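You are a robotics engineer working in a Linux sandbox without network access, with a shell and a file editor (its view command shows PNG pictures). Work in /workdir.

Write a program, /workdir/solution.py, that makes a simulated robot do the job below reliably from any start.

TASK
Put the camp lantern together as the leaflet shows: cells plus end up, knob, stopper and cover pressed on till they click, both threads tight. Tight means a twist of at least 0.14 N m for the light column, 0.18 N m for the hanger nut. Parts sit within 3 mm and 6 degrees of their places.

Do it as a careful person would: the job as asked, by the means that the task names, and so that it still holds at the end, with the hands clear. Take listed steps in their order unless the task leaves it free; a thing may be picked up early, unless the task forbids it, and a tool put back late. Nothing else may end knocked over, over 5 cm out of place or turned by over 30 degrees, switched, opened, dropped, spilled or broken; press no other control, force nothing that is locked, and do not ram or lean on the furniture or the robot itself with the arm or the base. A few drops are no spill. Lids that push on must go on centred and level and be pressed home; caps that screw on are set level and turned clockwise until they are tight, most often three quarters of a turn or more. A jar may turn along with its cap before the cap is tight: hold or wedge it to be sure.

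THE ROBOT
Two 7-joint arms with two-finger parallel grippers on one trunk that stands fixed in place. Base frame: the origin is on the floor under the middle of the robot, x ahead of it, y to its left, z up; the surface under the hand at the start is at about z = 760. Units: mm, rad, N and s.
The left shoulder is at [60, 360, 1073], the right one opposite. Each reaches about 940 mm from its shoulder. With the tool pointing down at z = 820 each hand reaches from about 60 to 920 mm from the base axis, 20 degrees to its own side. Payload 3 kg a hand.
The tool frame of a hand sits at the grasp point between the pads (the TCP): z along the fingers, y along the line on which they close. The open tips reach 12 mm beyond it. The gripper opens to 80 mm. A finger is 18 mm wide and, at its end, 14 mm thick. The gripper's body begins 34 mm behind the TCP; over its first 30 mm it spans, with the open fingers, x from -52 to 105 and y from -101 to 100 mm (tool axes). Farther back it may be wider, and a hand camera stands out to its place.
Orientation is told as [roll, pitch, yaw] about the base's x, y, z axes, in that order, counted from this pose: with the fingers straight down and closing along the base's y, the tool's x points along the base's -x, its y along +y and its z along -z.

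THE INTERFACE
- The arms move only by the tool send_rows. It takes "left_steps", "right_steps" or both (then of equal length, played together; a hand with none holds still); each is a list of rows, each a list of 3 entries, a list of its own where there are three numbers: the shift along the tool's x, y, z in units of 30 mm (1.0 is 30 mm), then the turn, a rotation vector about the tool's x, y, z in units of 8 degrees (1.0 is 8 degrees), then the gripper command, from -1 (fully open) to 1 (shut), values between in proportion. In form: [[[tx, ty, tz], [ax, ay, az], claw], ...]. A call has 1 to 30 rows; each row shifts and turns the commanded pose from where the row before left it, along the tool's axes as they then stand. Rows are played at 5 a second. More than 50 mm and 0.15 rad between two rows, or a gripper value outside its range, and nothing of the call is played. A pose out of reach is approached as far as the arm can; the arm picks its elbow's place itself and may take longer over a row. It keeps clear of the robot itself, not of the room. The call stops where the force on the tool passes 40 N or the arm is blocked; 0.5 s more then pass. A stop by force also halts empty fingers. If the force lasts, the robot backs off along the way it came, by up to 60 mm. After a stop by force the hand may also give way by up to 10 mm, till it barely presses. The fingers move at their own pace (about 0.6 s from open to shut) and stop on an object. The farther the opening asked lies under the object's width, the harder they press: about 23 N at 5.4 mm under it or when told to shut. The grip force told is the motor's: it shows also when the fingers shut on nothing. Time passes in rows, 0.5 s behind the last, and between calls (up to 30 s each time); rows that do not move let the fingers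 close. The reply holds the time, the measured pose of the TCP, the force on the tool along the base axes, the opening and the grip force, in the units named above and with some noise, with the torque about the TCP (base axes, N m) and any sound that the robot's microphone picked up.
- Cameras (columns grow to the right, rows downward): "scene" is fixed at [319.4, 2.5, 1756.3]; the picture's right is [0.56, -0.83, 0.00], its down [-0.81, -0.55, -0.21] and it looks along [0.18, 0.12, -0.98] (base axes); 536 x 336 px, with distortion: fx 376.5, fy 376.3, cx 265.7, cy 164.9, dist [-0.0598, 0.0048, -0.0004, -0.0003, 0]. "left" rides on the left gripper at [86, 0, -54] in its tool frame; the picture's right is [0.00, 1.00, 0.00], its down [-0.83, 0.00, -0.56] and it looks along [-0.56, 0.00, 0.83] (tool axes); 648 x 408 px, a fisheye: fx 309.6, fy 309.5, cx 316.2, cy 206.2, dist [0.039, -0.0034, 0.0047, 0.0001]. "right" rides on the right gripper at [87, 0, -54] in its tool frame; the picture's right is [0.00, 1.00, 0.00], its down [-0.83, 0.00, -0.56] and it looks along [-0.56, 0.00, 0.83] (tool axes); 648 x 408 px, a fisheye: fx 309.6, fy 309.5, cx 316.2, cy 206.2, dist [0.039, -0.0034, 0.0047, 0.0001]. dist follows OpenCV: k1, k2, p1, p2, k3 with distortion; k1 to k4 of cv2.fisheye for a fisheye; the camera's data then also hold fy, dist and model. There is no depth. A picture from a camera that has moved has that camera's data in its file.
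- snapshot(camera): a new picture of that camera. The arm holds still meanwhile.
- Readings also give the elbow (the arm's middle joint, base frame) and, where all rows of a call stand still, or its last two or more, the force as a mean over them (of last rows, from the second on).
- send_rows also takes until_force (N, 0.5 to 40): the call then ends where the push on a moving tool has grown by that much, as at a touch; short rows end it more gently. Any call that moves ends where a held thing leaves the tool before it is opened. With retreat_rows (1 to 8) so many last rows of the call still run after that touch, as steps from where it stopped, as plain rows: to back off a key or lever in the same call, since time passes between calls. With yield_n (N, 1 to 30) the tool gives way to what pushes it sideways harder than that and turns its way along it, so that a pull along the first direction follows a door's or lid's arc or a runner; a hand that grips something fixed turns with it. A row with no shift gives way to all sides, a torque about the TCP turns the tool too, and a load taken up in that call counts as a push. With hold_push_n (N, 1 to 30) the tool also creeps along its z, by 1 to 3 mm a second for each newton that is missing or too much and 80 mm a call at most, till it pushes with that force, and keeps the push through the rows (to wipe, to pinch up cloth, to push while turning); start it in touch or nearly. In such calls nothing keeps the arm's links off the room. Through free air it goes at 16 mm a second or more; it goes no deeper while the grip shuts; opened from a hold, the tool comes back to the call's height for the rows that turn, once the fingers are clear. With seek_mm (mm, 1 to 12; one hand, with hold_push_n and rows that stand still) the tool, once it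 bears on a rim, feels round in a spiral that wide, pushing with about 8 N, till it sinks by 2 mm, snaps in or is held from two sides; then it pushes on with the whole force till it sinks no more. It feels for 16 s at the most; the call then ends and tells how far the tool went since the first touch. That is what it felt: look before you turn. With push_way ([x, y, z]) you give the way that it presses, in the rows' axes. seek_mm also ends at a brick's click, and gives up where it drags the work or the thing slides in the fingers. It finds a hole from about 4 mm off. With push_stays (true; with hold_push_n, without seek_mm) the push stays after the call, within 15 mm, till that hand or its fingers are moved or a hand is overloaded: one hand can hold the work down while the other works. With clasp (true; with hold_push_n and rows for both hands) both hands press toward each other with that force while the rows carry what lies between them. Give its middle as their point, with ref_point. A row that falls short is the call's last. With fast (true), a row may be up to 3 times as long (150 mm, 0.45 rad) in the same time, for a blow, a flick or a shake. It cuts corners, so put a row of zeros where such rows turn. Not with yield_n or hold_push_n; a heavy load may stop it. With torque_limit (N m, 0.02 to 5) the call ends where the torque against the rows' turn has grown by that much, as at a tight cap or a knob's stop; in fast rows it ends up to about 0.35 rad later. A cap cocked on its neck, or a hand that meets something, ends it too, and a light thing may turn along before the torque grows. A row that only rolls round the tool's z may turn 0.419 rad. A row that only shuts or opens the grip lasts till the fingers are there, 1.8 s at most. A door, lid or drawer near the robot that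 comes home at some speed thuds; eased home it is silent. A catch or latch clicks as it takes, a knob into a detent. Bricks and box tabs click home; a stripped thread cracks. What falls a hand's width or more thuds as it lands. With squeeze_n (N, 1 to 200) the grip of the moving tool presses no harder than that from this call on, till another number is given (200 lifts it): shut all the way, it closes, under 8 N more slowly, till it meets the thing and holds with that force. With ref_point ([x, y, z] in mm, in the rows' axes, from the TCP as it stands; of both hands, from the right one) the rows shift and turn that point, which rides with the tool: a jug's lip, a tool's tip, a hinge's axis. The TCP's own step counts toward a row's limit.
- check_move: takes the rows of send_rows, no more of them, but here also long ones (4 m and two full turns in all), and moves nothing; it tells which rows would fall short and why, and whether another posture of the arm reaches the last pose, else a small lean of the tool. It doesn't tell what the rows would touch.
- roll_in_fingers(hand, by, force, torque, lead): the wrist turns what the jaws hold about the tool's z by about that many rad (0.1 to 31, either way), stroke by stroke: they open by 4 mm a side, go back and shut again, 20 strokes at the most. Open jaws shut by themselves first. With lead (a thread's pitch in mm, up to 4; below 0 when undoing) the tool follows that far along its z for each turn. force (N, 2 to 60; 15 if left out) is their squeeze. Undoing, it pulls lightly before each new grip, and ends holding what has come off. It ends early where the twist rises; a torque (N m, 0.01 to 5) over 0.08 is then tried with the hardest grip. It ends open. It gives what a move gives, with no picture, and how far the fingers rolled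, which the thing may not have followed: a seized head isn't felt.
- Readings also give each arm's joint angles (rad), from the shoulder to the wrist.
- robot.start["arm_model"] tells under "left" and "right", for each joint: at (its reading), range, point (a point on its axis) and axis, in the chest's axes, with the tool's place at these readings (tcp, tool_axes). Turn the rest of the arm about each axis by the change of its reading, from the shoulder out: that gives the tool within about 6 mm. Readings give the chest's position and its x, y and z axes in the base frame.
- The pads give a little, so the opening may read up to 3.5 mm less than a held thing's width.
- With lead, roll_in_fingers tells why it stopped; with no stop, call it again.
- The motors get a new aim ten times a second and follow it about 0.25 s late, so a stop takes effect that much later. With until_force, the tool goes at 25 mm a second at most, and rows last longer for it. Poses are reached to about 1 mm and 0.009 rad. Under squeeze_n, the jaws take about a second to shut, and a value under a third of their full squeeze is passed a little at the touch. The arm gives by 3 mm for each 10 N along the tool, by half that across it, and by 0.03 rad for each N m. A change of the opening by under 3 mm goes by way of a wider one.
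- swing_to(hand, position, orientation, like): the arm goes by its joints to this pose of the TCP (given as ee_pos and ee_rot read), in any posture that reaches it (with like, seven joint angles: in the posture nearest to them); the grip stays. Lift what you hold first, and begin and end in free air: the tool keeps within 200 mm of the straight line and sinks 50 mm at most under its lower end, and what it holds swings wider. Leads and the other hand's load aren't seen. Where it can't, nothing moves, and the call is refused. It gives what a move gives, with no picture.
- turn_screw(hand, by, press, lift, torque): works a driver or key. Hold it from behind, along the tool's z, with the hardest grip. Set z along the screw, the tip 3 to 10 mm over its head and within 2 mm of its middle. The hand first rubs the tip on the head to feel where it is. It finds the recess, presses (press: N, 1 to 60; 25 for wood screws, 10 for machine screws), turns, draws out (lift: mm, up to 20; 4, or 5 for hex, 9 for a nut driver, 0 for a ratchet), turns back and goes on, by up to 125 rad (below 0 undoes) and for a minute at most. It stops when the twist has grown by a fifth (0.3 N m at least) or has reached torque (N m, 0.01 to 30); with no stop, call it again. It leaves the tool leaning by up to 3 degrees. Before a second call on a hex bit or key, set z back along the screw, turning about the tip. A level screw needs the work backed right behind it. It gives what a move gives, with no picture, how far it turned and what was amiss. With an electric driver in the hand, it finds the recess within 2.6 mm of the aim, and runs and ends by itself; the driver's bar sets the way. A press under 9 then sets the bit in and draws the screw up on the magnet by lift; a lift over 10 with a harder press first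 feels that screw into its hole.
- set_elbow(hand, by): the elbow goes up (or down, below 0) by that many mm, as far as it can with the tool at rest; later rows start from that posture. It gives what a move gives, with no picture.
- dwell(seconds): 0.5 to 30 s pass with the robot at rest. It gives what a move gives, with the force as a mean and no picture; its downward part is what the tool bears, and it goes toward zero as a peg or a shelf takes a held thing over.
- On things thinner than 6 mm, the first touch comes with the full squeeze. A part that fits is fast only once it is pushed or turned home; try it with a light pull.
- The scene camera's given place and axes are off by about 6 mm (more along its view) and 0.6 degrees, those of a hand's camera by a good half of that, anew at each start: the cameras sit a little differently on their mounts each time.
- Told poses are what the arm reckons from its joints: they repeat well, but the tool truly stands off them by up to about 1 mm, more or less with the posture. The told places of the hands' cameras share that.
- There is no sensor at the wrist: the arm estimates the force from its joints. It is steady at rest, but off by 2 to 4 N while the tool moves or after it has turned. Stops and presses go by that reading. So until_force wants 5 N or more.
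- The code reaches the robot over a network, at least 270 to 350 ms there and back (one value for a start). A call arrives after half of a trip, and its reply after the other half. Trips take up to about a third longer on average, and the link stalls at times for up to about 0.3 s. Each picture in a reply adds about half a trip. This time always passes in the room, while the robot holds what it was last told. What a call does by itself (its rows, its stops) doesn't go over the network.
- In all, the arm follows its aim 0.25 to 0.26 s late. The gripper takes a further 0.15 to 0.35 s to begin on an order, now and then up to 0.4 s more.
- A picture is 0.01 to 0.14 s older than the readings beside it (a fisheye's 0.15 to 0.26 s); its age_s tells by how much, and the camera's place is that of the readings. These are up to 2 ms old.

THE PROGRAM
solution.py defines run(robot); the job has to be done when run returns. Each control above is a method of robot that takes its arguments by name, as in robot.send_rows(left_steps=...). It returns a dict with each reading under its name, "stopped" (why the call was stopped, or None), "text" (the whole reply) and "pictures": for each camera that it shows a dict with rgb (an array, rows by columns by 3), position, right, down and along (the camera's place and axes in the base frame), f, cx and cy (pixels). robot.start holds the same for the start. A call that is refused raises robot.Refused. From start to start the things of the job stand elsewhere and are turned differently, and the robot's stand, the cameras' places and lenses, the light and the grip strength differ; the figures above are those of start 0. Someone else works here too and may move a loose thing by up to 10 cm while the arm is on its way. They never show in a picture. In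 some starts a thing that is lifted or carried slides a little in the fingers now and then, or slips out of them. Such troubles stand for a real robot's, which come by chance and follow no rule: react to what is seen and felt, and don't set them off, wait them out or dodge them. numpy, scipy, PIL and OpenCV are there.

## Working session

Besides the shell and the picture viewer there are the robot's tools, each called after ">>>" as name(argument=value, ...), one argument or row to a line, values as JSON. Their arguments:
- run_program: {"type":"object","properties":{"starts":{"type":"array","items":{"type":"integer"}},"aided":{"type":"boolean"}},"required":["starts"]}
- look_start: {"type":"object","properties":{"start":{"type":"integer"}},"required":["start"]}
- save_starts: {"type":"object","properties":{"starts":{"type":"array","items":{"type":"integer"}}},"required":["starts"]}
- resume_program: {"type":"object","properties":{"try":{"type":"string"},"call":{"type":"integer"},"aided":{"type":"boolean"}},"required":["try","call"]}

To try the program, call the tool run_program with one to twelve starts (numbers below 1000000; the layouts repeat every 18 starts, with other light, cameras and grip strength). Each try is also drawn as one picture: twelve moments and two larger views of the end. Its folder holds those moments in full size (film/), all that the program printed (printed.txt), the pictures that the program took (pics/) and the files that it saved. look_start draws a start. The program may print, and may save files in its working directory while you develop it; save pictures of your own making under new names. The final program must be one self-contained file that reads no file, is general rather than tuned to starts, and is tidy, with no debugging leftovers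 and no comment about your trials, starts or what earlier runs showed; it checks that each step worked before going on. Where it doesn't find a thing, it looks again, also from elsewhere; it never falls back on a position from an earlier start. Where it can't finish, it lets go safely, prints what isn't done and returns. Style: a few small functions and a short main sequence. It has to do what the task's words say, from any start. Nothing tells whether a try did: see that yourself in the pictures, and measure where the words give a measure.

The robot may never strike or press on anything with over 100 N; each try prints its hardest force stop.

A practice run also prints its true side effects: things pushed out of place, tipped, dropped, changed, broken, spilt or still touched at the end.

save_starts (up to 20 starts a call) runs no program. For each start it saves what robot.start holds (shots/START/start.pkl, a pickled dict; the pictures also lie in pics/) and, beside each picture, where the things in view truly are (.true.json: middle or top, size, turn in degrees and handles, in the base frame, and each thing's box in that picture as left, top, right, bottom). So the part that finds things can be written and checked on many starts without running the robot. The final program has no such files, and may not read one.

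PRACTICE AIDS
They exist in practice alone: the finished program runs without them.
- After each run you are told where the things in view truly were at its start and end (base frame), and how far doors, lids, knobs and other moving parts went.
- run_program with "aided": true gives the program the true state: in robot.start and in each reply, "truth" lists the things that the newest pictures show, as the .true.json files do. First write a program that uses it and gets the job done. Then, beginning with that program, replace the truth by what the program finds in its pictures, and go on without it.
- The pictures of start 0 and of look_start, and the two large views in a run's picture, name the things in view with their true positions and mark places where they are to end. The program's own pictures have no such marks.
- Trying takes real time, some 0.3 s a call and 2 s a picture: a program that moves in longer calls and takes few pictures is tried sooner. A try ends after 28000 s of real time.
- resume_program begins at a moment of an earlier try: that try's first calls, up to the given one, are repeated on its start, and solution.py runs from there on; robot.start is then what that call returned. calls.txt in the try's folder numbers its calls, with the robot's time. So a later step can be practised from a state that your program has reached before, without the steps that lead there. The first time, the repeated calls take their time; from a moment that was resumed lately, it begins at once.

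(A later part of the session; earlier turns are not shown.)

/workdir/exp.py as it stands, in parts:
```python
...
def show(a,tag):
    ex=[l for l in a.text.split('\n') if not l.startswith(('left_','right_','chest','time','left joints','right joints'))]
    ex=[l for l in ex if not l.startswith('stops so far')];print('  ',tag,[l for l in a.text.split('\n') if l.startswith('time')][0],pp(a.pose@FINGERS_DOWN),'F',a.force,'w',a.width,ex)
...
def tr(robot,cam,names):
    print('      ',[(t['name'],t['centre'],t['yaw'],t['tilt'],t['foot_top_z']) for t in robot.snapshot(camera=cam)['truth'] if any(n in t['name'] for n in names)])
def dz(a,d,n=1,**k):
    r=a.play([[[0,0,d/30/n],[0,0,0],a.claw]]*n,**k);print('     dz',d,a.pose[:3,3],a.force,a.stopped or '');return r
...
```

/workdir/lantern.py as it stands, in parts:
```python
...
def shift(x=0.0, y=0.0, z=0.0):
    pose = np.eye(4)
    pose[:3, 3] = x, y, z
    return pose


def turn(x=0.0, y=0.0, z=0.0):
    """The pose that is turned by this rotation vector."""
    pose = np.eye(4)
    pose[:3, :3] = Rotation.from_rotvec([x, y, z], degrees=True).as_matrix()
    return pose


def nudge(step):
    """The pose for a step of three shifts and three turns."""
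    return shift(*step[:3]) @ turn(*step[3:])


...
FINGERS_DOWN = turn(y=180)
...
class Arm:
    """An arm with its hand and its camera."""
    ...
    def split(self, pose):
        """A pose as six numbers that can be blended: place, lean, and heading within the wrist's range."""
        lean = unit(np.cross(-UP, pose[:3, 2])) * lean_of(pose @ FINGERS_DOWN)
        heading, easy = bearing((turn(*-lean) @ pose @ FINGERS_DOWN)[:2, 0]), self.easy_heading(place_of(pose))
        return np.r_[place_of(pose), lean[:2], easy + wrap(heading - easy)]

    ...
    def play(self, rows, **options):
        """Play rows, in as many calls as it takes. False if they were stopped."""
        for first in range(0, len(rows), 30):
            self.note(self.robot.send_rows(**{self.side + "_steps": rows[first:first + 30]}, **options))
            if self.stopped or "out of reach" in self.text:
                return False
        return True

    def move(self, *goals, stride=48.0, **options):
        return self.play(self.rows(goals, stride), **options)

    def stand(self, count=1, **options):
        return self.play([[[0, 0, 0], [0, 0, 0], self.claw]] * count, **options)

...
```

```bash
cd /workdir; cat runs/014_start1/printed.txt | cut -c1-260; cat runs/014_start1/calls.txt | tail -40 | cut -c1-200; ls runs/014_start1; cat runs/013_start1/printed.txt | tail -30 | cut -c1-260
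```

```text
column at [405.4 117.6 759.7] yaw -0.0 lean 0.6 0.8427027687812463
   at grip time: 220.7 [405.3 118.4 822.9] yaw -60.0 lean 0.1 F [ 0.5 -0.8 -0.7] w 34.3 []
   shut time: 222.2 [405.3 118.6 823. ] yaw -60.0 lean 0.2 F [ 0.6 -0.6 -0.6] w 18.9 []
   hover time: 228.1 [677.1  49.7 946.6] yaw 49.8 lean 0.7 F [ 0.6  0.7 -3.4] w 18.9 []
held [ 0.11 -0.4  -0.22 -0.3   1.18  0.01] 0.6556002800799396 146
lantern [677.4  49.5 766.5] yaw 118.0 lean 0.1 [-0.77  0.26  0.25  0.03  0.05  0.19] 0.7952722482423237 559
   near time: 229.8 [677.5  49.9 933.9] yaw 50.2 lean 0.7 F [-1.3  1.6 -1.3] w 18.9 []
     off [ 0.17 -0.56  2.42 -0.09 -0.05 -0.  ]
     off [-0.21  0.44  2.82 -0.09 -0.05 -0.  ]
     off [ 0.02 -0.39  0.52 -0.09 -0.05 -0.  ]
held [  0.4   -0.08  63.13  -0.41   0.45 -59.96]
      *** 233.5 heard: pop ['stopped', 'text', 'time', 'heard', 'stopped in row 4 (left hand)', 'truth', 'pictures']
   sink time: 233.5 [677.9  50.5 928. ] yaw 50.2 lean 0.6 F [ 0.   0.5 -0.5] w 18.9 ['heard: pop', "stopped in row 4 (left hand): the force on the tool changed by as much as was asked; the commanded pose now lies on the row's line, as far along as the tool got
      rel [ 0.11 -1.07 98.32  0.01  0.27 -7.84]
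     dz 2 [677.6  50.3 928. ] [1.  1.7 2.3] 
   roll time: 236.6 [677.8  50.  928. ] yaw 20.2 lean 0.5 F [-1.4  2.7  2.5] w 18.9 []
      rel [ -0.1   -0.65  98.32   0.04  -0.   -37.8 ] ['left_ft_torque: [-0.41, -0.01, -0.1]', "left joints allow a turn about the tool's z of: [4.887, -1.222]"]
   roll time: 238.0 [677.9  49.6 927.9] yaw -9.7 lean 0.5 F [-1.4  0.5  3.5] w 18.9 []
      rel [ -0.53  -0.39  98.22   0.07  -0.02 -67.71] ['left_ft_torque: [0.05, -0.09, -0.06]', "left joints allow a turn about the tool's z of: [4.363, -1.745]"]
   roll time: 239.4 [678.   49.1 927.9] yaw -39.6 lean 0.3 F [0.2 0.1 4.1] w 18.9 []
      rel [ -0.61  -0.28  98.22   0.24  -0.42 -97.62] ['left_ft_torque: [-0.2, -0.04, -0.16]', "left joints allow a turn about the tool's z of: [3.84, -2.269]"]
   roll time: 240.8 [677.6  49.7 927.6] yaw -69.5 lean 0.4 F [ 0.9 -0.1  5.1] w 18.9 []
      rel [   0.07   -0.38   97.92    0.1    -0.62 -127.52] ['left_ft_torque: [0.29, 0.17, -0.23]', "left joints allow a turn about the tool's z of: [3.316, -2.793]"]
   roll time: 242.2 [677.1  49.8 927.7] yaw -100.0 lean 0.4 F [1.1 0.3 4.4] w 18.9 []
      rel [   0.42   -0.34   98.02    0.04   -1.14 -158.  ] ['left_ft_torque: [0.35, 0.24, -0.19]', "left joints allow a turn about the tool's z of: [2.793, -3.316]"]
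   roll time: 243.8 [677.2  49.9 927.5] yaw -129.8 lean 0.3 F [ 1.7 -0.4  4.1] w 18.9 []
      rel [  0.33  -0.46  97.82   0.06   1.16 172.2 ] ['left_ft_torque: [0.26, -0.03, -0.09]', "left joints allow a turn about the tool's z of: [2.269, -3.84]"]
   roll time: 245.2 [677.5  50.2 927.2] yaw -159.8 lean 0.2 F [ 0.6 -1.6  3.4] w 18.9 []
      rel [  0.37  -0.92  97.52   0.04   1.03 142.17] ['left_ft_torque: [0.35, 0.0, -0.14]', "left joints allow a turn about the tool's z of: [1.745, -4.363]"]
   roll time: 246.7 [677.3  50.1 927.3] yaw 170.4 lean 0.3 F [ 2.1 -1.5  3.6] w 18.9 []
      rel [  0.03  -0.66  97.62   0.28   0.98 112.37] ['left_ft_torque: [0.23, -0.14, -0.2]', "left joints allow a turn about the tool's z of: [1.222, -4.887]"]
       [('lantern base', [691.0, 58.0, 785.0], 118.0, 0, [766.0, 804.0]), ('battery cover', [677.0, 50.0, 832.0], 28.0, 0, [796.0, 868.0]), ('light column', [677.0, 50.0, 911.0], -87.0, 0, [864.0, 958.0])]
time: 297.1
left_ee_pos: [676.8, 50.8, 924.4]
left_ee_rot: [0.007, 0.011, -2.754]
left_ft_force: [-0.7, -1.9, 1.5]
left_mean force: [-0.42, -1.72, 1.37]
left_ft_torque: [0.38, -0.27, -0.04]
left_width: 31.5
left_finger_force: 0.0
left_joint angles: [-0.026, 0.672, 0.6, 1.614, -0.442, 0.981, -2.037]
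left_elbow: [310.9, 320.0, 1278.1]
right_ee_pos: [350.5, -450.4, 1049.8]
right_ee_rot: [0.0, 0.0, -0.002]
right_ft_force: [0.0, 0.3, 0.8]
right_mean force: [-0.04, 0.51, 0.84]
right_ft_torque: [-0.02, 0.03, 0.05]
right_width: 80.1
right_finger_force: 0.0
right_joint angles: [-0.026, -0.806, -0.265, 2.813, -0.209, 1.126, -0.119]
right_elbow: [-112.9, -377.2, 1349.1]
chest position: [-0.1, -0.1, 1073.0]
chest axes: [[1.0, 0.0, 0.0], [0.0, 1.0, 0.0], [0.0, 0.0, 1.0]]
fingers rolled: 12.008
strokes: 5
      rel [  0.88  -1.06  94.73   0.27   1.71 144.17]
       [('lantern base', [691.0, 58.0, 785.0], 118.0, 0, [766.0, 804.0]), ('battery cover', [677.0, 51.0, 832.0], 28.0, 0, [796.0, 868.0]), ('light column', [677.0, 50.0, 908.0], -55.0, 0, [861.0, 955.0])]
137 204.2 s send_rows
138 205.4 s send_rows
139 205.7 s snapshot
140 207.1 s send_rows
141 209.3 s send_rows
142 210.8 s send_rows
143 211.1 s snapshot
144 211.5 s snapshot
145 212.7 s send_rows
146 215.1 s send_rows
147 215.4 s snapshot
148 217.3 s send_rows
149 217.6 s snapshot
150 220.7 s send_rows
151 222.2 s send_rows
152 223.6 s send_rows
153 228.1 s send_rows
154 228.4 s snapshot
155 229.8 s send_rows
156 230.8 s send_rows
157 231.8 s send_rows
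158 233.5 s send_rows
159 233.8 s snapshot
160 235.0 s send_rows
161 236.6 s send_rows
162 238.0 s send_rows
163 239.4 s send_rows
164 240.8 s send_rows
165 242.2 s send_rows
166 243.8 s send_rows
167 245.2 s send_rows
168 246.7 s send_rows
169 247.0 s snapshot
170 297.1 s roll_in_fingers
171 297.5 s snapshot
172 297.9 s snapshot
173 299.6 s send_rows
174 301.1 s send_rows
175 301.4 s snapshot
176 302.5 s send_rows
calls.txt
film
film.png
pics
printed.txt
solution.py
v001_column1.pkl
v002_column2.pkl
v003_columnH.pkl
v004_colin.pkl
v005_colin.pkl
v006_colafter.pkl
   sink time: 173.4 [686.5  78.6 830.8] yaw -61.9 lean 0.4 F [-0.5  1.3  1.2] w 17.5 ["stopped in row 9 (left hand): the force on the tool changed by as much as was asked; the commanded pose now lies on the row's line, as far along as the tool got"]
      rel [ 20.9  -21.06   5.95  -0.02  -0.26 -89.85]
   open time: 174.8 [686.5  78.6 830.8] yaw -61.9 lean 0.4 F [-0.3  0.8  1.2] w 26.2 []
       [('lantern base', [691.0, 58.0, 785.0], 118.0, 0, [766.0, 804.0]), ('purple cell', [649.0, 59.0, 805.0], -61.0, 0, [772.0, 837.0]), ('purple cell', [668.0, 22.0, 805.0], -62.0, 0, [772.0, 837.0]), ('purple cell', [706.0, 42.0, 805.0], -62.0, 0, [772.0, 
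cover at [578.8 376.7 766.6] yaw 42.1 lean 0.2 0.8944150838748508
   at grip time: 184.2 [579.1 376.3 838.4] yaw -47.9 lean 0.2 F [-1.7  0.3  0.9] w 62.6 []
   shut time: 186.3 [579.1 376.5 838.5] yaw -47.9 lean 0.3 F [-1.1  1.   0.8] w 47.9 []
   hover time: 191.3 [710.2 -12.  924.2] yaw -61.8 lean 0.5 F [-1.   1.3 -1.4] w 47.9 []
held [ 0.13  0.47  0.28 -0.08 -0.64 -0.06] 0.8215566058267629 372
lantern [676.9  50.2 766.6] yaw 117.9 lean 0.1 [-0.05  0.83  0.35 -0.01  0.   -0.07] 0.8731405564097865 619
   near time: 194.3 [677.5  50.  912.5] yaw -62.3 lean 0.8 F [-1.1 -0.2 -0.9] w 47.9 []
     off [ 0.54 -0.14  2.72 -0.17 -0.03 -0.2 ]
     off [ 0.01  0.31  2.43  0.34 -0.14 -0.2 ]
     off [-0.18 -0.25  0.92 -0.17 -0.14  0.26]
   above time: 198.3 [677.4  49.2 882.3] yaw -62.3 lean 0.8 F [-1.  -1.8  2.1] w 47.9 []
      rel [ -0.62  -0.42  43.47  -0.29  -0.2  -90.26]
      *** 200.6 heard: snap ['stopped', 'text', 'time', 'heard', 'truth', 'pictures']
   sink time: 200.6 [677.8  50.4 868.8] yaw -62.2 lean 0.8 F [-1.5  1.2  3.8] w 47.9 ['heard: snap']
      rel [  0.27  -1.26  29.97  -0.25  -0.15 -90.15]
     dz 2.5 [677.8  50.4 868.8] [-1.5  2.8  8.8] 
      rel [  0.27  -1.33  29.97  -0.29  -0.2  -90.15]
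     dz 2.5 [677.8  50.3 868.8] [-2.7  3.7 12.3] 
      rel [  0.18  -1.28  29.97  -0.29  -0.2  -90.15]
     dz 2.5 [677.9  50.3 868.8] [-4.9  4.9 17.3] 
      rel [  0.13  -1.37  29.97  -0.29  -0.2  -90.15]
     dz 2.5 [678.   50.2 868.8] [-6.1  5.5 21.1] 
      rel [ -0.    -1.41  29.97  -0.29  -0.2  -90.15]
     dz -7 [678.1  50.1 868.8] [-1.5  2.9  8.5] 
   open time: 209.3 [678.   50.1 868.8] yaw -62.1 lean 0.7 F [ 0.5  0.3 -0.7] w 59.8 []
       [('lantern base', [691.0, 58.0, 785.0], 118.0, 0, [766.0, 804.0]), ('purple cell', [649.0, 59.0, 805.0], -61.0, 0, [772.0, 837.0]), ('purple cell', [668.0, 22.0, 805.0], -62.0, 0, [772.0, 837.0]), ('purple cell', [706.0, 42.0, 805.0], -62.0, 0, [772.0, 
```

```bash
cd /workdir; cat survey.txt | cut -c1-400 | head -120
```

```text
--- 0
[554.0, 295.2, 1023.2] [600.2, -189.4, 1089.7] [ 319.4    2.5 1756.3] [-0.2, -0.1, 1073.0] 16
   battery cover  [439.0, 353.0, 802.0] [92.0, 92.0, 72.0] 149.0 0 [766.0, 838.0] 
   dimmer knob    [310.0, -158.0, 768.0] [20.0, 20.0, 16.0] -175.0 0 [760.0, 776.0] 
   frosted globe  [329.0, -90.0, 803.0] [57.0, 57.0, 74.0] -124.0 0 [766.0, 840.0] 
   guard rod      [592.0, -147.0, 808.0] [10.0, 10.0, 85.0] -90.0 0 [766.0, 851.0] 
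   guard rod      [592.0, -109.0, 808.0] [10.0, 10.0, 85.0] -90.0 0 [766.0, 851.0] 
   guard rod      [592.0, -71.0, 808.0] [10.0, 10.0, 85.0] -90.0 0 [766.0, 851.0] 
   guard rod      [592.0, -33.0, 808.0] [10.0, 10.0, 85.0] -90.0 0 [766.0, 851.0] 
   hanger nut     [377.0, 80.0, 783.0] [28.0, 28.0, 34.0] -66.0 0 [766.0, 800.0] 
   lantern base   [544.0, 52.0, 785.0] [92.0, 124.0, 38.0] 82.0 0 [766.0, 804.0] 
   lantern roof   [446.0, -85.0, 778.0] [92.0, 92.0, 25.0] 85.0 0 [766.0, 791.0] 
   light column   [432.0, 53.0, 813.0] [26.0, 26.0, 94.0] -177.0 0 [766.0, 860.0] 
   port stopper   [387.0, 134.0, 776.0] [20.0, 14.0, 21.0] -153.0 0 [766.0, 787.0] 
   purple cell    [552.0, 357.0, 799.0] [18.0, 18.0, 66.0] 157.0 0 [766.0, 831.0] 
   purple cell    [591.0, 382.0, 799.0] [18.0, 18.0, 66.0] 165.0 0 [766.0, 831.0] 
   purple cell    [592.0, 271.0, 799.0] [18.0, 18.0, 66.0] -90.0 0 [766.0, 831.0] 
   purple cell    [608.0, 153.0, 799.0] [18.0, 18.0, 66.0] 41.0 0 [766.0, 831.0] 
--- 1
[640.9, 276.2, 1094.0] [495.0, -164.7, 1070.1] [ 314.7  -81.3 1726.9] [-0.1, -0.1, 1073.0] 16
   battery cover  [578.0, 377.0, 802.0] [92.0, 92.0, 72.0] 42.0 0 [766.0, 838.0] 
   dimmer knob    [538.0, -201.0, 774.0] [20.0, 20.0, 16.0] -105.0 0 [766.0, 782.0] 
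   frosted globe  [603.0, 209.0, 803.0] [57.0, 57.0, 74.0] -120.0 0 [766.0, 840.0] 
   guard rod      [692.0, -147.0, 808.0] [10.0, 10.0, 85.0] -90.0 0 [766.0, 851.0] 
   guard rod      [692.0, -109.0, 808.0] [10.0, 10.0, 85.0] -90.0 0 [766.0, 851.0] 
   guard rod      [692.0, -71.0, 808.0] [10.0, 10.0, 85.0] -90.0 0 [766.0, 851.0] 
   guard rod      [692.0, -33.0, 808.0] [10.0, 10.0, 85.0] -90.0 0 [766.0, 851.0] 
   hanger nut     [452.0, 65.0, 783.0] [28.0, 28.0, 34.0] 12.0 0 [766.0, 800.0] 
   lantern base   [691.0, 59.0, 785.0] [92.0, 124.0, 38.0] 117.0 0 [766.0, 804.0] 
   lantern roof   [543.0, 89.0, 778.0] [92.0, 92.0, 25.0] -69.0 0 [766.0, 791.0] 
   light column   [405.0, 119.0, 807.0] [26.0, 26.0, 94.0] 42.0 0 [760.0, 854.0] 
   port stopper   [458.0, -37.0, 776.0] [20.0, 14.0, 21.0] 62.0 0 [766.0, 787.0] 
   purple cell    [692.0, 271.0, 799.0] [18.0, 18.0, 66.0] -90.0 0 [766.0, 831.0] 
   purple cell    [692.0, 309.0, 799.0] [18.0, 18.0, 66.0] -90.0 0 [766.0, 831.0] 
   purple cell    [692.0, 347.0, 799.0] [18.0, 18.0, 66.0] -90.0 0 [766.0, 831.0] 
   purple cell    [760.0, 161.0, 793.0] [18.0, 18.0, 66.0] -78.0 0 [760.0, 825.0] 
--- 2
[604.7, 164.8, 1089.3] [496.6, -340.0, 1053.1] [ 442.3 -223.2 1741.3] [0.0, 0.0, 1072.9] 16
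   battery cover  [672.0, 229.0, 802.0] [92.0, 92.0, 72.0] 92.0 0 [766.0, 838.0] 
   dimmer knob    [723.0, -216.0, 774.0] [20.0, 20.0, 16.0] -46.0 0 [766.0, 782.0] 
   frosted globe  [551.0, -45.0, 803.0] [57.0, 57.0, 74.0] -4.0 0 [766.0, 840.0] 
   guard rod      [792.0, -297.0, 808.0] [10.0, 10.0, 85.0] -90.0 0 [766.0, 851.0] 
   guard rod      [792.0, -259.0, 808.0] [10.0, 10.0, 85.0] -90.0 0 [766.0, 851.0] 
   guard rod      [792.0, -221.0, 808.0] [10.0, 10.0, 85.0] -90.0 0 [766.0, 851.0] 
   guard rod      [792.0, -183.0, 808.0] [10.0, 10.0, 85.0] -90.0 0 [766.0, 851.0] 
   hanger nut     [553.0, -245.0, 783.0] [28.0, 28.0, 34.0] 178.0 0 [766.0, 800.0] 
   lantern base   [775.0, -32.0, 785.0] [92.0, 124.0, 38.0] 88.0 0 [766.0, 804.0] 
   lantern roof   [675.0, -307.0, 778.0] [92.0, 92.0, 25.0] 99.0 0 [766.0, 791.0] 
   light column   [686.0, 101.0, 813.0] [26.0, 26.0, 94.0] 22.0 0 [766.0, 860.0] 
   port stopper   [543.0, -119.0, 776.0] [20.0, 14.0, 21.0] -107.0 0 [766.0, 787.0] 
   purple cell    [734.0, -133.0, 799.0] [18.0, 18.0, 66.0] -5.0 0 [766.0, 831.0] 
   purple cell    [772.0, 234.0, 799.0] [18.0, 18.0, 66.0] 72.0 0 [766.0, 831.0] 
   purple cell    [792.0, 121.0, 799.0] [18.0, 18.0, 66.0] -90.0 0 [766.0, 831.0] 
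   purple cell    [792.0, 159.0, 799.0] [18.0, 18.0, 66.0] -90.0 0 [766.0, 831.0] 
--- 3
[615.9, 292.5, 1023.2] [655.0, -220.4, 1019.8] [ 210.7 -674.4 1070.7] [0.0, -0.0, 1072.8] 16
   battery cover  [500.0, 357.0, 802.0] [92.0, 92.0, 72.0] 93.0 0 [766.0, 838.0] 
   dimmer knob    [397.0, -122.0, 774.0] [20.0, 20.0, 16.0] 2.0 0 [766.0, 782.0] 
   frosted globe  [364.0, 54.0, 802.0] [57.0, 57.0, 74.0] -156.0 12 [758.0, 846.0] 
   guard rod      [642.0, -147.0, 808.0] [10.0, 10.0, 85.0] -90.0 0 [766.0, 851.0] 
   guard rod      [642.0, -109.0, 808.0] [10.0, 10.0, 85.0] -90.0 0 [766.0, 851.0] 
   guard rod      [642.0, -71.0, 808.0] [10.0, 10.0, 85.0] -90.0 0 [766.0, 851.0] 
   guard rod      [642.0, -33.0, 808.0] [10.0, 10.0, 85.0] -90.0 0 [766.0, 851.0] 
   hanger nut     [561.0, -78.0, 783.0] [28.0, 28.0, 34.0] 166.0 0 [766.0, 800.0] 
   lantern base   [601.0, 95.0, 785.0] [92.0, 124.0, 38.0] 8.0 0 [766.0, 804.0] 
   lantern roof   [508.0, -219.0, 778.0] [92.0, 92.0, 25.0] -90.0 0 [766.0, 791.0] 
   light column   [463.0, -16.0, 813.0] [26.0, 26.0, 94.0] -110.0 0 [766.0, 860.0] 
   port stopper   [544.0, -2.0, 776.0] [20.0, 14.0, 21.0] -78.0 0 [766.0, 787.0] 
   purple cell    [642.0, 309.0, 799.0] [18.0, 18.0, 66.0] -90.0 0 [766.0, 831.0] 
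   purple cell    [642.0, 347.0, 799.0] [18.0, 18.0, 66.0] -90.0 0 [766.0, 831.0] 
   purple cell    [686.0, 234.0, 799.0] [18.0, 18.0, 66.0] 135.0 0 [766.0, 831.0] 
   purple cell    [727.0, 102.0, 778.0] [18.0, 18.0, 66.0] 113.0 74 [756.0, 799.0] 
--- 4
[616.0, 230.5, 1029.2] [608.9, -252.0, 1032.9] [  57.7  130.3 2079. ] [0.1, -0.2, 1073.0] 16
   battery cover  [506.0, 415.0, 802.0] [92.0, 92.0, 72.0] -140.0 0 [766.0, 838.0] 
   dimmer knob    [461.0, 191.0, 774.0] [20.0, 20.0, 16.0] -149.0 0 [766.0, 782.0] 
   frosted globe  [446.0, 276.0, 803.0] [57.0, 57.0, 74.0] -163.0 0 [766.0, 840.0] 
   guard rod      [685.0, -106.0, 808.0] [10.0, 10.0, 85.0] -92.0 0 [766.0, 851.0] 
   guard rod      [686.0, -68.0, 808.0] [10.0, 10.0, 85.0] -92.0 0 [766.0, 851.0] 
   guard rod      [687.0, -30.0, 808.0] [10.0, 10.0, 85.0] -92.0 0 [766.0, 851.0] 
   guard rod      [689.0, 8.0, 808.0] [10.0, 10.0, 85.0] -92.0 0 [766.0, 851.0] 
   hanger nut     [527.0, -156.0, 783.0] [28.0, 28.0, 34.0] -76.0 0 [766.0, 800.0] 
   lantern base   [695.0, 100.0, 785.0] [92.0, 124.0, 38.0] 85.0 0 [766.0, 804.0] 
   lantern roof   [611.0, -99.0, 778.0] [92.0, 92.0, 25.0] 174.0 0 [766.0, 791.0] 
   light column   [536.0, 173.0, 813.0] [26.0, 26.0, 94.0] -60.0 0 [766.0, 860.0] 
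   port stopper   [435.0, -45.0, 776.0] [20.0, 14.0, 21.0] -52.0 0 [766.0, 787.0] 
   purple cell    [697.0, 273.0, 799.0] [18.0, 18.0, 66.0] -92.0 0 [766.0, 831.0] 
   purple cell    [699.0, 311.0, 799.0] [18.0, 18.0, 66.0] -92.0 0 [766.0, 831.0] 
   purple cell    [700.0, 349.0, 799.0] [18.0, 18.0, 66.0] -92.0 0 [766.0, 831.0] 
   purple cell    [701.0, 387.0, 799.0] [18.0, 18.0, 66.0] -92.0 0 [766.0, 831.0] 
--- 5
[504.4, 137.5, 1093.1] [500.3, -352.9, 1086.5] [ 469.7 -212.3 1753.6] [0.0, 0.0, 1073.0] 16
   battery cover  [620.0, 271.0, 802.0] [92.0, 92.0, 72.0] 70.0 0 [766.0, 838.0] 
   dimmer knob    [721.0, -218.0, 774.0] [20.0, 20.0, 16.0] -72.0 0 [766.0, 782.0] 
   frosted globe  [509.0, -155.0, 801.0] [57.0, 57.0, 74.0] 49.0 10 [758.0, 845.0] 
   guard rod      [792.0, -247.0, 808.0] [10.0, 10.0, 85.0] -90.0 0 [766.0, 851.0] 
   guard rod      [792.0, -209.0, 808.0] [10.0, 10.0, 85.0] -90.0 0 [766.0, 851.0] 
   guard rod      [792.0, -171.0, 808.0] [10.0, 10.0, 85.0] -90.0 0 [766.0, 851.0] 
   guard rod      [792.0, -133.0, 808.0] [10.0, 10.0, 85.0] -90.0 0 [766.0, 851.0] 
   hanger nut     [707.0, -290.0, 783.0] [28.0, 28.0, 34.0] -76.0 0 [766.0, 800.0] 
   lantern base   [787.0, -38.0, 785.0] [92.0, 124.0, 38.0] 159.0 0 [766.0, 804.0] 
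   lantern roof   [585.0, -289.0, 778.0] [92.0, 92.0, 25.0] -15.0 0 [766.0, 791.0] 
   light column   [578.0, -60.0, 813.0] [26.0, 26.0, 94.0] -56.0 0 [766.0, 860.0] 
   port stopper   [681.0, -135.0, 776.0] [20.0, 14.0, 21.0] 98.0 0 [766.0, 787.0] 
   purple cell    [792.0, 133.0, 799.0] [18.0, 18.0, 66.0] -90.0 0 [766.0, 831.0] 
   purple cell    [792.0, 171.0, 799.0] [18.0, 18.0, 66.0] -90.0 0 [766.0, 831.0] 
   purple cell    [792.0, 209.0, 799.0] [18.0, 18.0, 66.0] -90.0 0 [766.0, 831.0] 
   purple cell    [792.0, 247.0, 799.0] [18.0, 18.0, 66.0] -90.0 0 [766.0, 831.0] 
--- 6
[498.2, 295.9, 1055.7] [651.2, -243.6, 1051.9] [ 377.7 -134.9 1741. ] [-0.2, -0.1, 1073.0] 16
   battery cover  [519.0, 431.0, 802.0] [92.0, 92.0, 72.0] -138.0 0 [766.0, 838.0] 
   dimmer knob    [552.0, 92.0, 774.0] [20.0, 20.0, 16.0] -88.0 0 [766.0, 782.0] 
   frosted globe  [414.0, 240.0, 802.0] [57.0, 57.0, 74.0] 153.0 11 [758.0, 846.0] 
   guard rod      [702.0, 15.0, 808.0] [10.0, 10.0, 85.0] -88.0 0 [766.0, 851.0] 
   guard rod      [703.0, -23.0, 808.0] [10.0, 10.0, 85.0] -88.0 0 [766.0, 851.0] 
   guard rod      [705.0, -61.0, 808.0] [10.0, 10.0, 85.0] -88.0 0 [766.0, 851.0] 
   guard rod      [706.0, -99.0, 808.0] [10.0, 10.0, 85.0] -88.0 0 [766.0, 851.0] 
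   hanger nut     [446.0, 42.0, 783.0] [28.0, 28.0, 34.0] -131.0 0 [766.0, 800.0] 
   lantern base   [681.0, 101.0, 785.0] [92.0, 124.0, 38.0] 73.0 0 [766.0, 804.0] 
   lantern roof   [560.0, -129.0, 778.0] [92.0, 92.0, 25.0] 125.0 0 [766.0, 791.0] 
```

```bash
cd /workdir; cat runs/014_start1/solution.py; cat runs/018_start1/printed.txt | cut -c1-200 | tail -32
```

```text
import sys; sys.path.insert(0,'/workdir')
from exp import *
def run(robot):
    a=Arm(robot,'left');a.mount[:]=nudge([1.88,-1.18,-0.36,0.07,0.09,-0.06]);a.claw=-1
    L=shift(677.3,50.3,766.3)@turn(z=117.8);placed=[('base',(0,0,0)),('knob',(*PIN,22)),('stopper',(*SLOT,14.7)),('cover',(0,0,30))]
    held=pick(a,'column',shift(405,119,760),lambda T:-60)
    spin=spin_for(held,L,50)
    held,L=hover(a,'column',held,L,joined(*placed),lambda L:L@shift(0,0,101.8)@turn(z=spin),z=980)
    print('held',step_of(held@FINGERS_DOWN))
    sink(a,held,L,14,6,3);look(a,'colin')
    dz(a,2)
    for k in range(8):
        a.play([[[0,0,0],[0,0,30/8/3],1]]*3,hold_push_n=4,torque_limit=.2);show(a,'roll');print('      rel',rel(a,held,L),[l for l in a.text.split('\n') if 'left_ft_torque' in l or 'left joints' in l])
    tr(robot,'left',('base','column','cover'))
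    r=robot.roll_in_fingers(hand='left',by=12,force=15,torque=.2,lead=2);print(r['text']);a.note(r);print('      rel',rel(a,held,L))
    tr(robot,'left',('base','column','cover'));look(a,'colin')
    a.open(30)
    a.move(shift(z=70)@a.pose,stride=25);look(a,'colafter')
    a.move(shift(z=10)@a.pose)
N=7 -49.1 926.0 [0.32, -0.05, -0.15] [0.7, -1.1, 0.1] 8.0 19.6         [('lantern base', [691.0, 58.0, 785.0], 118.0, 0, [766.0, 804.0]), ('light column', [677.0, 50.0, 907.0], 163.0, 0, [860.0, 954.0
N=11 -49.4 927.6 [0.16, -0.1, -0.13] [0.8, -0.2, 0.8] 12.2 19.2         [('lantern base', [691.0, 58.0, 785.0], 118.0, 0, [766.0, 804.0]), ('light column', [677.0, 49.0, 908.0], 162.0, 1, [860.0, 955.
N=16 -48.8 927.0 [0.1, -0.14, 0.09] [0.2, 0.3, 1.6] 13.0 19.2         [('lantern base', [691.0, 58.0, 785.0], 117.0, 0, [766.0, 804.0]), ('light column', [677.0, 50.0, 907.0], 160.0, 0, [860.0, 954.0]
N=23 -48.7 927.2 [0.1, -0.08, -0.02] [-0.7, -0.9, 0.9] 21.7 19.2         [('lantern base', [691.0, 57.0, 785.0], 117.0, 0, [766.0, 804.0]), ('light column', [677.0, 50.0, 907.0], 151.0, 0, [860.0, 954
axial 7 0.8 930.0 [-0.24, 0.04, -0.04] [0.1, 0.1, -0.4] 9.7 19.2         [('lantern base', [691.0, 57.0, 785.0], 117.0, 0, [766.0, 804.0]), ('light column', [677.0, 50.0, 907.0], 152.0, 0, [860.0, 954
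    930.0 [-1.1  0.7  3.2]
    929.9 [-2.7  1.5  6.6]
    929.9 [-4.   2.4  9.7]
    928.3 [-2.6  2.2  8.5]
    927.2 [-0.8  2.5  9.6]
    926.8 [ 0.1  1.1 11.5]
    923.2 [ 0.9 -0.2  9.2]
axial 16 0.8 924.1 [-0.04, 0.02, -0.05] [0.4, -0.3, -1.7] 12.8 19.2         [('lantern base', [692.0, 57.0, 785.0], 117.0, 0, [766.0, 804.0]), ('light column', [677.0, 50.0, 907.0], 152.0, 0, [860.0, 
    924.1 [-1.1  0.8  3.5]
    924.1 [-3.4  1.9  9.3]
    923.7 [-5.3  2.6 13.5]
    922.0 [-2.6 -0.2 14.6]
    920.9 [-5.5  0.9 18.9]
    920.9 [-5.2  2.  23.4]
    920.9 [-7.   3.1 28.8]
full 0.7 920.9 [0.16, -0.11, 0.02] [-1.2, -0.1, 17.0] 44.7 18.9         [('lantern base', [692.0, 57.0, 785.0], 117.0, 0, [766.0, 804.0]), ('light column', [678.0, 50.0, 907.0], 152.0, 0, [860.0, 954.
pressed turn -48.2 920.9 [0.33, -0.23, 0.3] [0.6, 0.8, 14.9] 45.1 19.2         [('lantern base', [692.0, 57.0, 785.0], 117.0, 0, [766.0, 804.0]), ('light column', [678.0, 50.0, 907.0], 151.0, 0, [860.
full -0.1 921.1 [-0.09, 0.12, -0.05] [0.1, 0.4, 4.2] 45.4 18.9         [('lantern base', [692.0, 57.0, 785.0], 117.0, 0, [766.0, 804.0]), ('light column', [678.0, 50.0, 907.0], 152.0, 0, [860.0, 954.0
    921.1 [ 1.9 -2.9  1. ]
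    921.1 [ 2.1 -2.9 -2. ]
    924.5 [ 1.5 -1.8 -3.2]
    927.0 [ 2.1 -2.3 -3. ]
    929.3 [-0.6 -1.1 -3. ]
    931.7 [ 0.3 -0.8 -2.7]
    934.2 [ 0.5 -0.3 -3.2]
    937.2 [ 1.  -0.9 -2.9]
lifted -0.2 937.6 [-0.05, 0.17, -0.16] [0.4, -0.4, -2.4] 45.1 18.9         [('lantern base', [692.0, 57.0, 785.0], 117.0, 0, [766.0, 804.0]), ('light column', [677.0, 50.0, 924.0], 152.0, 0, [876.0, 9
```

```bash
cd /workdir; cat > solution.py <<'E'
import sys; sys.path.insert(0,'/workdir')
from exp import *
def run(robot):
    a=Arm(robot,'left');a.mount[:]=nudge([1.88,-1.18,-0.36,0.07,0.09,-0.06]);a.claw=1
    show(a,'start')
    a.play([[[0,0,1/30],[0,0,0],1]]*2);show(a,'')
    for k in range(14):
        dz(a,.5)
        if a.force[2]>4: break
    tr(robot,'left',('base','column','cover'))
    a.play([[[0,0,0],[0,0,30/8/3],1]]*12,hold_push_n=3);show(a,'roll')
    tr(robot,'left',('base','column','cover'))
    for k in range(7):
        dz(a,-2.5)
    tr(robot,'left',('base','column','cover'))
E
```

```text
(no output)
```

>>> resume_program(
  try="014_start1",
  call=157,
  aided=true,
)

```text
start 1: the program ran to its end; ended at 257 s after 24 calls; force stops 0; side effects: lantern column is still touched; picture: runs/019_start1/film.png
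truly, at the start (base frame, mm): lantern base middle [691.0, 59.0, 785.0], turned 117.0 degrees; purple cell middle [692.0, 347.0, 799.0], turned -90.0 degrees; purple cell middle [692.0, 309.0, 799.0], turned -90.0 degrees; purple cell middle [692.0, 271.0, 799.0], turned -90.0 degrees; purple cell middle [760.0, 161.0, 793.0], turned -78.0 degrees; frosted globe middle [603.0, 209.0, 803.0], turned -120.0 degrees; guard rod middle [692.0, -33.0, 808.0], turned -90.0 degrees; guard rod middle [692.0, -71.0, 808.0], turned -90.0 degrees; guard rod middle [692.0, -109.0, 808.0], turned -90.0 degrees; guard rod middle [692.0, -147.0, 808.0], turned -90.0 degrees; lantern roof middle [543.0, 89.0, 778.0], turned -69.0 degrees; dimmer knob middle [538.0, -201.0, 774.0], turned -105.0 degrees; port stopper middle [458.0, -37.0, 776.0], turned 62.0 degrees; battery cover middle [578.0, 377.0, 802.0], turned 42.0 degrees; light column middle [405.0, 119.0, 807.0], turned 42.0 degrees; hanger nut middle [452.0, 65.0, 783.0], turned 12.0 degrees
truly, at the end (base frame, mm): lantern base middle [691.0, 58.0, 785.0], turned 118.0 degrees; frosted globe middle [603.0, 209.0, 803.0], turned -120.0 degrees; guard rod middle [692.0, -33.0, 808.0], turned -92.0 degrees; guard rod middle [692.0, -71.0, 808.0], turned -90.0 degrees; guard rod middle [692.0, -109.0, 808.0], turned -90.0 degrees; guard rod middle [692.0, -147.0, 808.0], turned -90.0 degrees; lantern roof middle [543.0, 89.0, 778.0], turned -69.0 degrees; dimmer knob middle [742.0, 60.0, 797.0], turned -17.0 degrees; port stopper middle [722.0, 99.0, 792.0], turned 119.0 degrees; battery cover middle [677.0, 51.0, 847.0], turned 28.0 degrees; light column middle [677.0, 50.0, 927.0], turned 33.0 degrees; hanger nut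 middle [452.0, 65.0, 783.0], turned 12.0 degrees; beige kit board middle [582.0, 100.0, 771.0], turned -90.0 degrees; cross bit middle [790.0, 76.0, 766.0], turned -92.0 degrees; pocket pry bar middle [791.0, 100.0, 764.0], turned -92.0 degrees; pry bar cover plate middle [791.0, 112.0, 768.0], turned -92.0 degrees
   start time: 231.8 [677.5  49.9 931.8] yaw 50.2 lean 0.6 F [ 0.2  1.4 -1.7] w 18.9 []
    time: 233.1 [677.5  49.8 930.5] yaw 50.2 lean 0.6 F [-0.1  0.9 -1.8] w 18.9 []
     dz 0.5 [677.8  50.3 928.4] [ 0.   2.6 -3.3] 
     dz 0.5 [677.1  50.3 928.6] [ 0.7  4.  -5.1] 
     dz 0.5 [677.6  49.9 928.6] [ 0.1  5.  -2.4] 
     dz 0.5 [677.5  49.8 928.6] [-0.1  5.1 -2.7] 
     dz 0.5 [677.4  50.1 928.5] [-0.9  4.6 -1.2] 
     dz 0.5 [677.4  50.  928.5] [-1.   4.5 -1.1] 
     dz 0.5 [677.3  50.2 928.4] [-1.3  5.1  1. ] 
     dz 0.5 [677.3  50.2 928.4] [-1.2  5.   1.1] 
     dz 0.5 [677.2  50.2 928.3] [-2.1  5.2  3.2] 
     dz 0.5 [677.2  50.2 928.3] [-1.8  5.1  2.8] 
     dz 0.5 [677.2  50.2 928.3] [-1.8  5.1  2.8] 
      *** 245.1 heard: pop ['stopped', 'text', 'time', 'heard', 'truth', 'pictures']
     dz 0.5 [677.5  50.1 928.1] [-1.7  4.3  4.7] 
       [('lantern base', [691.0, 58.0, 785.0], 118.0, 0, [766.0, 804.0]), ('battery cover', [677.0, 50.0, 832.0], 28.0, 0, [796.0, 868.0]), ('light column', [677.0, 50.0, 912.0], 153.0, 0, [865.0, 959.0]), ('pry bar cover plate', [791.0, 112.0, 768.0], -92.0, 0, [767.0, 770.0])]
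   roll time: 248.8 [677.5  49.9 927.8] yaw -69.7 lean 0.5 F [1.7 0.1 3.8] w 18.9 []
       [('lantern base', [691.0, 58.0, 785.0], 118.0, 0, [766.0, 804.0]), ('battery cover', [677.0, 50.0, 832.0], 28.0, 0, [796.0, 868.0]), ('light column', [677.0, 50.0, 911.0], 33.0, 0, [864.0, 958.0])]
     dz -2.5 [676.9  49.1 929. ] [ 0.7 -0.7  0.9] 
     dz -2.5 [676.9  49.1 929.7] [ 0.8 -0.4 -2.3] 
     dz -2.5 [677.4  49.5 932.1] [ 0.2 -0.1 -2.7] 
     dz -2.5 [677.3  49.5 935.7] [ 0.8  0.6 -2.6] 
     dz -2.5 [677.1  49.6 937.9] [ 0.9 -0.2 -2.7] 
     dz -2.5 [677.1  49.8 940.3] [ 0.1 -0.6 -3.2] 
     dz -2.5 [677.3  49.7 942.8] [ 0.  -1.3 -2.7] 
       [('lantern base', [691.0, 58.0, 785.0], 118.0, 0, [766.0, 804.0]), ('battery cover', [677.0, 51.0, 847.0], 28.0, 1, [810.0, 884.0]), ('light column', [677.0, 50.0, 927.0], 33.0, 1, [879.0, 974.0]), ('pry bar cover plate', [791.0, 112.0, 768.0], -92.0, 0, [767.0, 770.0])]
```

```bash
cd /workdir; cat runs/013_start1/calls.txt | tail -16; tail -25 runs/013_start1/solution.py; cat > solution.py <<'E'
import sys; sys.path.insert(0,'/workdir')
from exp import *
def run(robot):
    a=Arm(robot,'left');a.mount[:]=nudge([1.88,-1.18,-0.36,0.07,0.09,-0.06]);a.claw=1-60/40
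    show(a,'start')
    G=shift(677.5,50.3,868.8)@turn(z=-62)@FINGERS_DOWN
    def tq(): print('        ',[l for l in a.text.split('\n') if 'left_ft_torque' in l])
    a.move(shift(z=40)@G,G,stride=20);show(a,'at')
    a.claw=1;a.stand(3);show(a,'shut')
    for k in range(9):
        dz(a,-2)
    tr(robot,'left',('base','battery'))
    for k in range(10):
        dz(a,2)
    tr(robot,'left',('base','battery'))
    a.stand(6,hold_push_n=8);show(a,'push');tq()
    for k in range(8):
        a.play([[[0,0,0],[.5/8,0,0],1]]*1+[[[0,0,0],[0,0,0],1]]*2);show(a,'tilt');tq()
    tr(robot,'left',('base','battery'))
    a.play([[[0,0,0],[-4/8,0,0],1]])
    for k in range(6):
        a.play([[[0,0,0],[0,0,1/8],1]]*1+[[[0,0,0],[0,0,0],1]]*2);show(a,'twist');tq()
    tr(robot,'left',('base','battery'))
    for k in range(6):
        a.play([[[1/30,0,0],[0,0,0],1]]*1+[[[0,0,0],[0,0,0],1]]*2);show(a,'side');tq()
    tr(robot,'left',('base','battery'))
    for k in range(9):
        dz(a,-3)
    tr(robot,'left',('base','battery'))
E
```

```text
130 195.3 s send_rows
131 196.3 s send_rows
132 198.3 s send_rows
133 198.6 s snapshot
134 200.6 s send_rows
135 201.8 s send_rows
136 203.0 s send_rows
137 204.2 s send_rows
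138 205.4 s send_rows
139 205.7 s snapshot
140 207.1 s send_rows
141 209.3 s send_rows
142 210.8 s send_rows
143 211.1 s snapshot
144 211.5 s snapshot
145 212.7 s send_rows
import sys; sys.path.insert(0,'/workdir')
from exp import *
def run(robot):
    a=Arm(robot,'left');a.mount[:]=nudge([1.88,-1.18,-0.36,0.07,0.09,-0.06]);a.claw=-1
    L=shift(677.3,51,766.3)@turn(z=117.8);placed=[('base',(0,0,0)),('knob',(*PIN,22)),('stopper',(*SLOT,14.7))]
    for at,c in zip(WELLS,[(692,347,766),(692,309,766),(692,271,766),(760,161,760)]):
        held=pick(a,'cell',shift(*c),lambda T:-90)
        a.move(shift(z=30)@a.pose,stride=20)
        spin=spin_for(held,L,-62)
        held,L=hover(a,'cell',held,L,joined(*placed),lambda L:L@shift(*at,38)@turn(z=spin))
        sink(a,held,L,40);z=rel(a,held,L)[2]
        a.open(26);show(a,'open');a.move(shift(z=70)@a.pose,stride=25);look(a,'cellafter');placed.append(('cell',(*at,z)))
    tr(robot,'left',('base','cell'))
    held=pick(a,'cover',shift(578,377,766)@turn(z=42),lambda T:-48,z=990)
    spin=spin_for(held,L,-60,90)
    held,L=hover(a,'cover',held,L,joined(*placed),lambda L:L@shift(0,0,z+65)@turn(z=spin),z=990,off=70)
    a.move(L@shift(0,0,41)@turn(z=spin)@inv(held),stride=8,until_force=8);show(a,'above');print('      rel',rel(a,held,L));look(a,'coverabove')
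    sink(a,held,L,14,8,3)
    for k in range(4): dz(a,2.5,2);print('      rel',rel(a,held,L))
    look(a,'coverin');dz(a,-7,2);a.open(60);show(a,'open');a.move(shift(z=70)@a.pose,stride=25);look(a,'coverafter')
    tr(robot,'left',('base','cell','cover'))
    a.move(shift(z=10)@a.pose)
```

>>> resume_program(
  try="013_start1",
  call=145,
  aided=true,
)

```text
start 1: the program ran to its end; ended at 281 s after 58 calls; force stops 0; side effects: lantern cover is still touched; picture: runs/020_start1/film.png
truly, at the start (base frame, mm): lantern base middle [691.0, 59.0, 785.0], turned 117.0 degrees; purple cell middle [692.0, 347.0, 799.0], turned -90.0 degrees; purple cell middle [692.0, 309.0, 799.0], turned -90.0 degrees; purple cell middle [692.0, 271.0, 799.0], turned -90.0 degrees; purple cell middle [760.0, 161.0, 793.0], turned -78.0 degrees; frosted globe middle [603.0, 209.0, 803.0], turned -120.0 degrees; guard rod middle [692.0, -33.0, 808.0], turned -90.0 degrees; guard rod middle [692.0, -71.0, 808.0], turned -90.0 degrees; guard rod middle [692.0, -109.0, 808.0], turned -90.0 degrees; guard rod middle [692.0, -147.0, 808.0], turned -90.0 degrees; lantern roof middle [543.0, 89.0, 778.0], turned -69.0 degrees; dimmer knob middle [538.0, -201.0, 774.0], turned -105.0 degrees; port stopper middle [458.0, -37.0, 776.0], turned 62.0 degrees; battery cover middle [578.0, 377.0, 802.0], turned 42.0 degrees; light column middle [405.0, 119.0, 807.0], turned 42.0 degrees; hanger nut middle [452.0, 65.0, 783.0], turned 12.0 degrees
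truly, at the end (base frame, mm): lantern base middle [689.0, 60.0, 809.0], turned 112.0 degrees; frosted globe middle [603.0, 209.0, 803.0], turned -120.0 degrees; guard rod middle [692.0, -33.0, 808.0], turned -92.0 degrees; guard rod middle [692.0, -71.0, 808.0], turned -90.0 degrees; guard rod middle [692.0, -109.0, 808.0], turned -90.0 degrees; guard rod middle [692.0, -147.0, 808.0], turned -90.0 degrees; lantern roof middle [543.0, 89.0, 778.0], turned -69.0 degrees; port stopper middle [725.0, 99.0, 815.0], turned 113.0 degrees; battery cover middle [674.0, 55.0, 856.0], turned 22.0 degrees; light column middle [405.0, 119.0, 807.0], turned 42.0 degrees; hanger nut middle [452.0, 65.0, 783.0], turned 12.0 degrees; beige kit board middle [582.0, 100.0, 771.0], turned -90.0 degrees; cross bit middle [790.0, 76.0, 766.0], turned -92.0 degrees; pocket pry bar middle [791.0, 100.0, 764.0], turned -92.0 degrees; pry bar cover plate middle [791.0, 112.0, 768.0], turned -92.0 degrees; flat bit middle [791.0, 110.0, 766.0], turned -92.0 degrees
e: 253.1 [677.   49.5 869.6] yaw -62.1 lean 0.1 F [-0.9 -0.5  4.3] w 47.9 []
         ['left_ft_torque: [-0.22, 0.32, 0.46]']
   twist time: 254.5 [677.5  49.4 869.6] yaw -63.7 lean 0.0 F [ 0.3 -0.8  3.8] w 47.9 []
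         ['left_ft_torque: [-0.34, 0.42, 0.1]']
   twist time: 255.9 [677.7  49.4 869.5] yaw -64.4 lean 0.0 F [ 0.6 -0.4  3.8] w 47.9 []
         ['left_ft_torque: [-0.06, 0.37, 0.23]']
   twist time: 257.3 [677.7  49.3 869.5] yaw -65.2 lean 0.1 F [-0.1 -0.2  4.2] w 47.9 []
         ['left_ft_torque: [0.07, 0.11, 0.46]']
   twist time: 258.7 [677.9  48.8 869.6] yaw -66.6 lean 0.1 F [ 1.6 -1.1  2.2] w 47.9 []
         ['left_ft_torque: [-0.27, 0.21, 0.25]']
   twist time: 260.1 [677.4  49.2 869.6] yaw -67.3 lean 0.2 F [-1.5 -1.5  3.3] w 47.9 []
         ['left_ft_torque: [-0.13, 0.17, 0.36]']
       [('lantern base', [691.0, 56.0, 785.0], 113.0, 0, [766.0, 804.0]), ('battery cover', [677.0, 50.0, 832.0], 22.0, 0, [796.0, 868.0])]
   side time: 262.0 [677.4  49.3 869.6] yaw -67.4 lean 0.2 F [-0.7 -2.1  3. ] w 47.9 []
         ['left_ft_torque: [-0.1, 0.23, 0.34]']
   side time: 263.4 [677.2  49.7 869.7] yaw -67.8 lean 0.1 F [ 1.1 -4.1  2.9] w 47.9 []
         ['left_ft_torque: [-0.09, 0.31, 0.12]']
   side time: 264.8 [676.8  50.3 870. ] yaw -67.9 lean 0.2 F [ 1.9 -5.2  4.4] w 47.9 []
         ['left_ft_torque: [-0.18, 0.18, -0.08]']
   side time: 266.2 [676.6  50.8 870.1] yaw -68.0 lean 0.3 F [ 2.3 -6.   4.3] w 47.9 []
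         ['left_ft_torque: [-0.28, 0.17, -0.11]']
   side time: 267.6 [676.3  51.5 870.2] yaw -68.0 lean 0.4 F [ 2.8 -5.8  3.5] w 47.9 []
         ['left_ft_torque: [-0.27, 0.16, -0.24]']
   side time: 269.0 [676.1  52.6 870.6] yaw -68.0 lean 0.5 F [ 3.1 -6.4  3.8] w 47.9 []
         ['left_ft_torque: [-0.52, 0.27, -0.09]']
       [('lantern base', [691.0, 57.0, 786.0], 112.0, 1, [766.0, 806.0]), ('battery cover', [675.0, 52.0, 833.0], 22.0, 1, [796.0, 870.0])]
     dz -3 [675.5  53.6 870.9] [ 1.7 -4.4  0.6] 
     dz -3 [675.8  54.9 873.4] [ 0.8  0.7 -6. ] 
     dz -3 [675.9  55.4 875.1] [ 0.9  0.2 -5.8] 
     dz -3 [675.9  55.4 878. ] [ 0.7  1.6 -5.5] 
     dz -3 [676.1  55.6 881.4] [ 0.3  1.1 -5.9] 
     dz -3 [675.9  55.8 884.5] [ 0.5  0.1 -5.8] 
     dz -3 [675.7  55.9 887.4] [ 0.5 -0.3 -5.9] 
     dz -3 [674.8  55.4 890.1] [ 0.4  0.4 -6.6] 
     dz -3 [675.1  55.4 893.4] [ 1.9  0.5 -5.9] 
       [('lantern base', [689.0, 60.0, 809.0], 112.0, 1, [789.0, 829.0]), ('battery cover', [674.0, 55.0, 856.0], 22.0, 1, [819.0, 893.0])]
```

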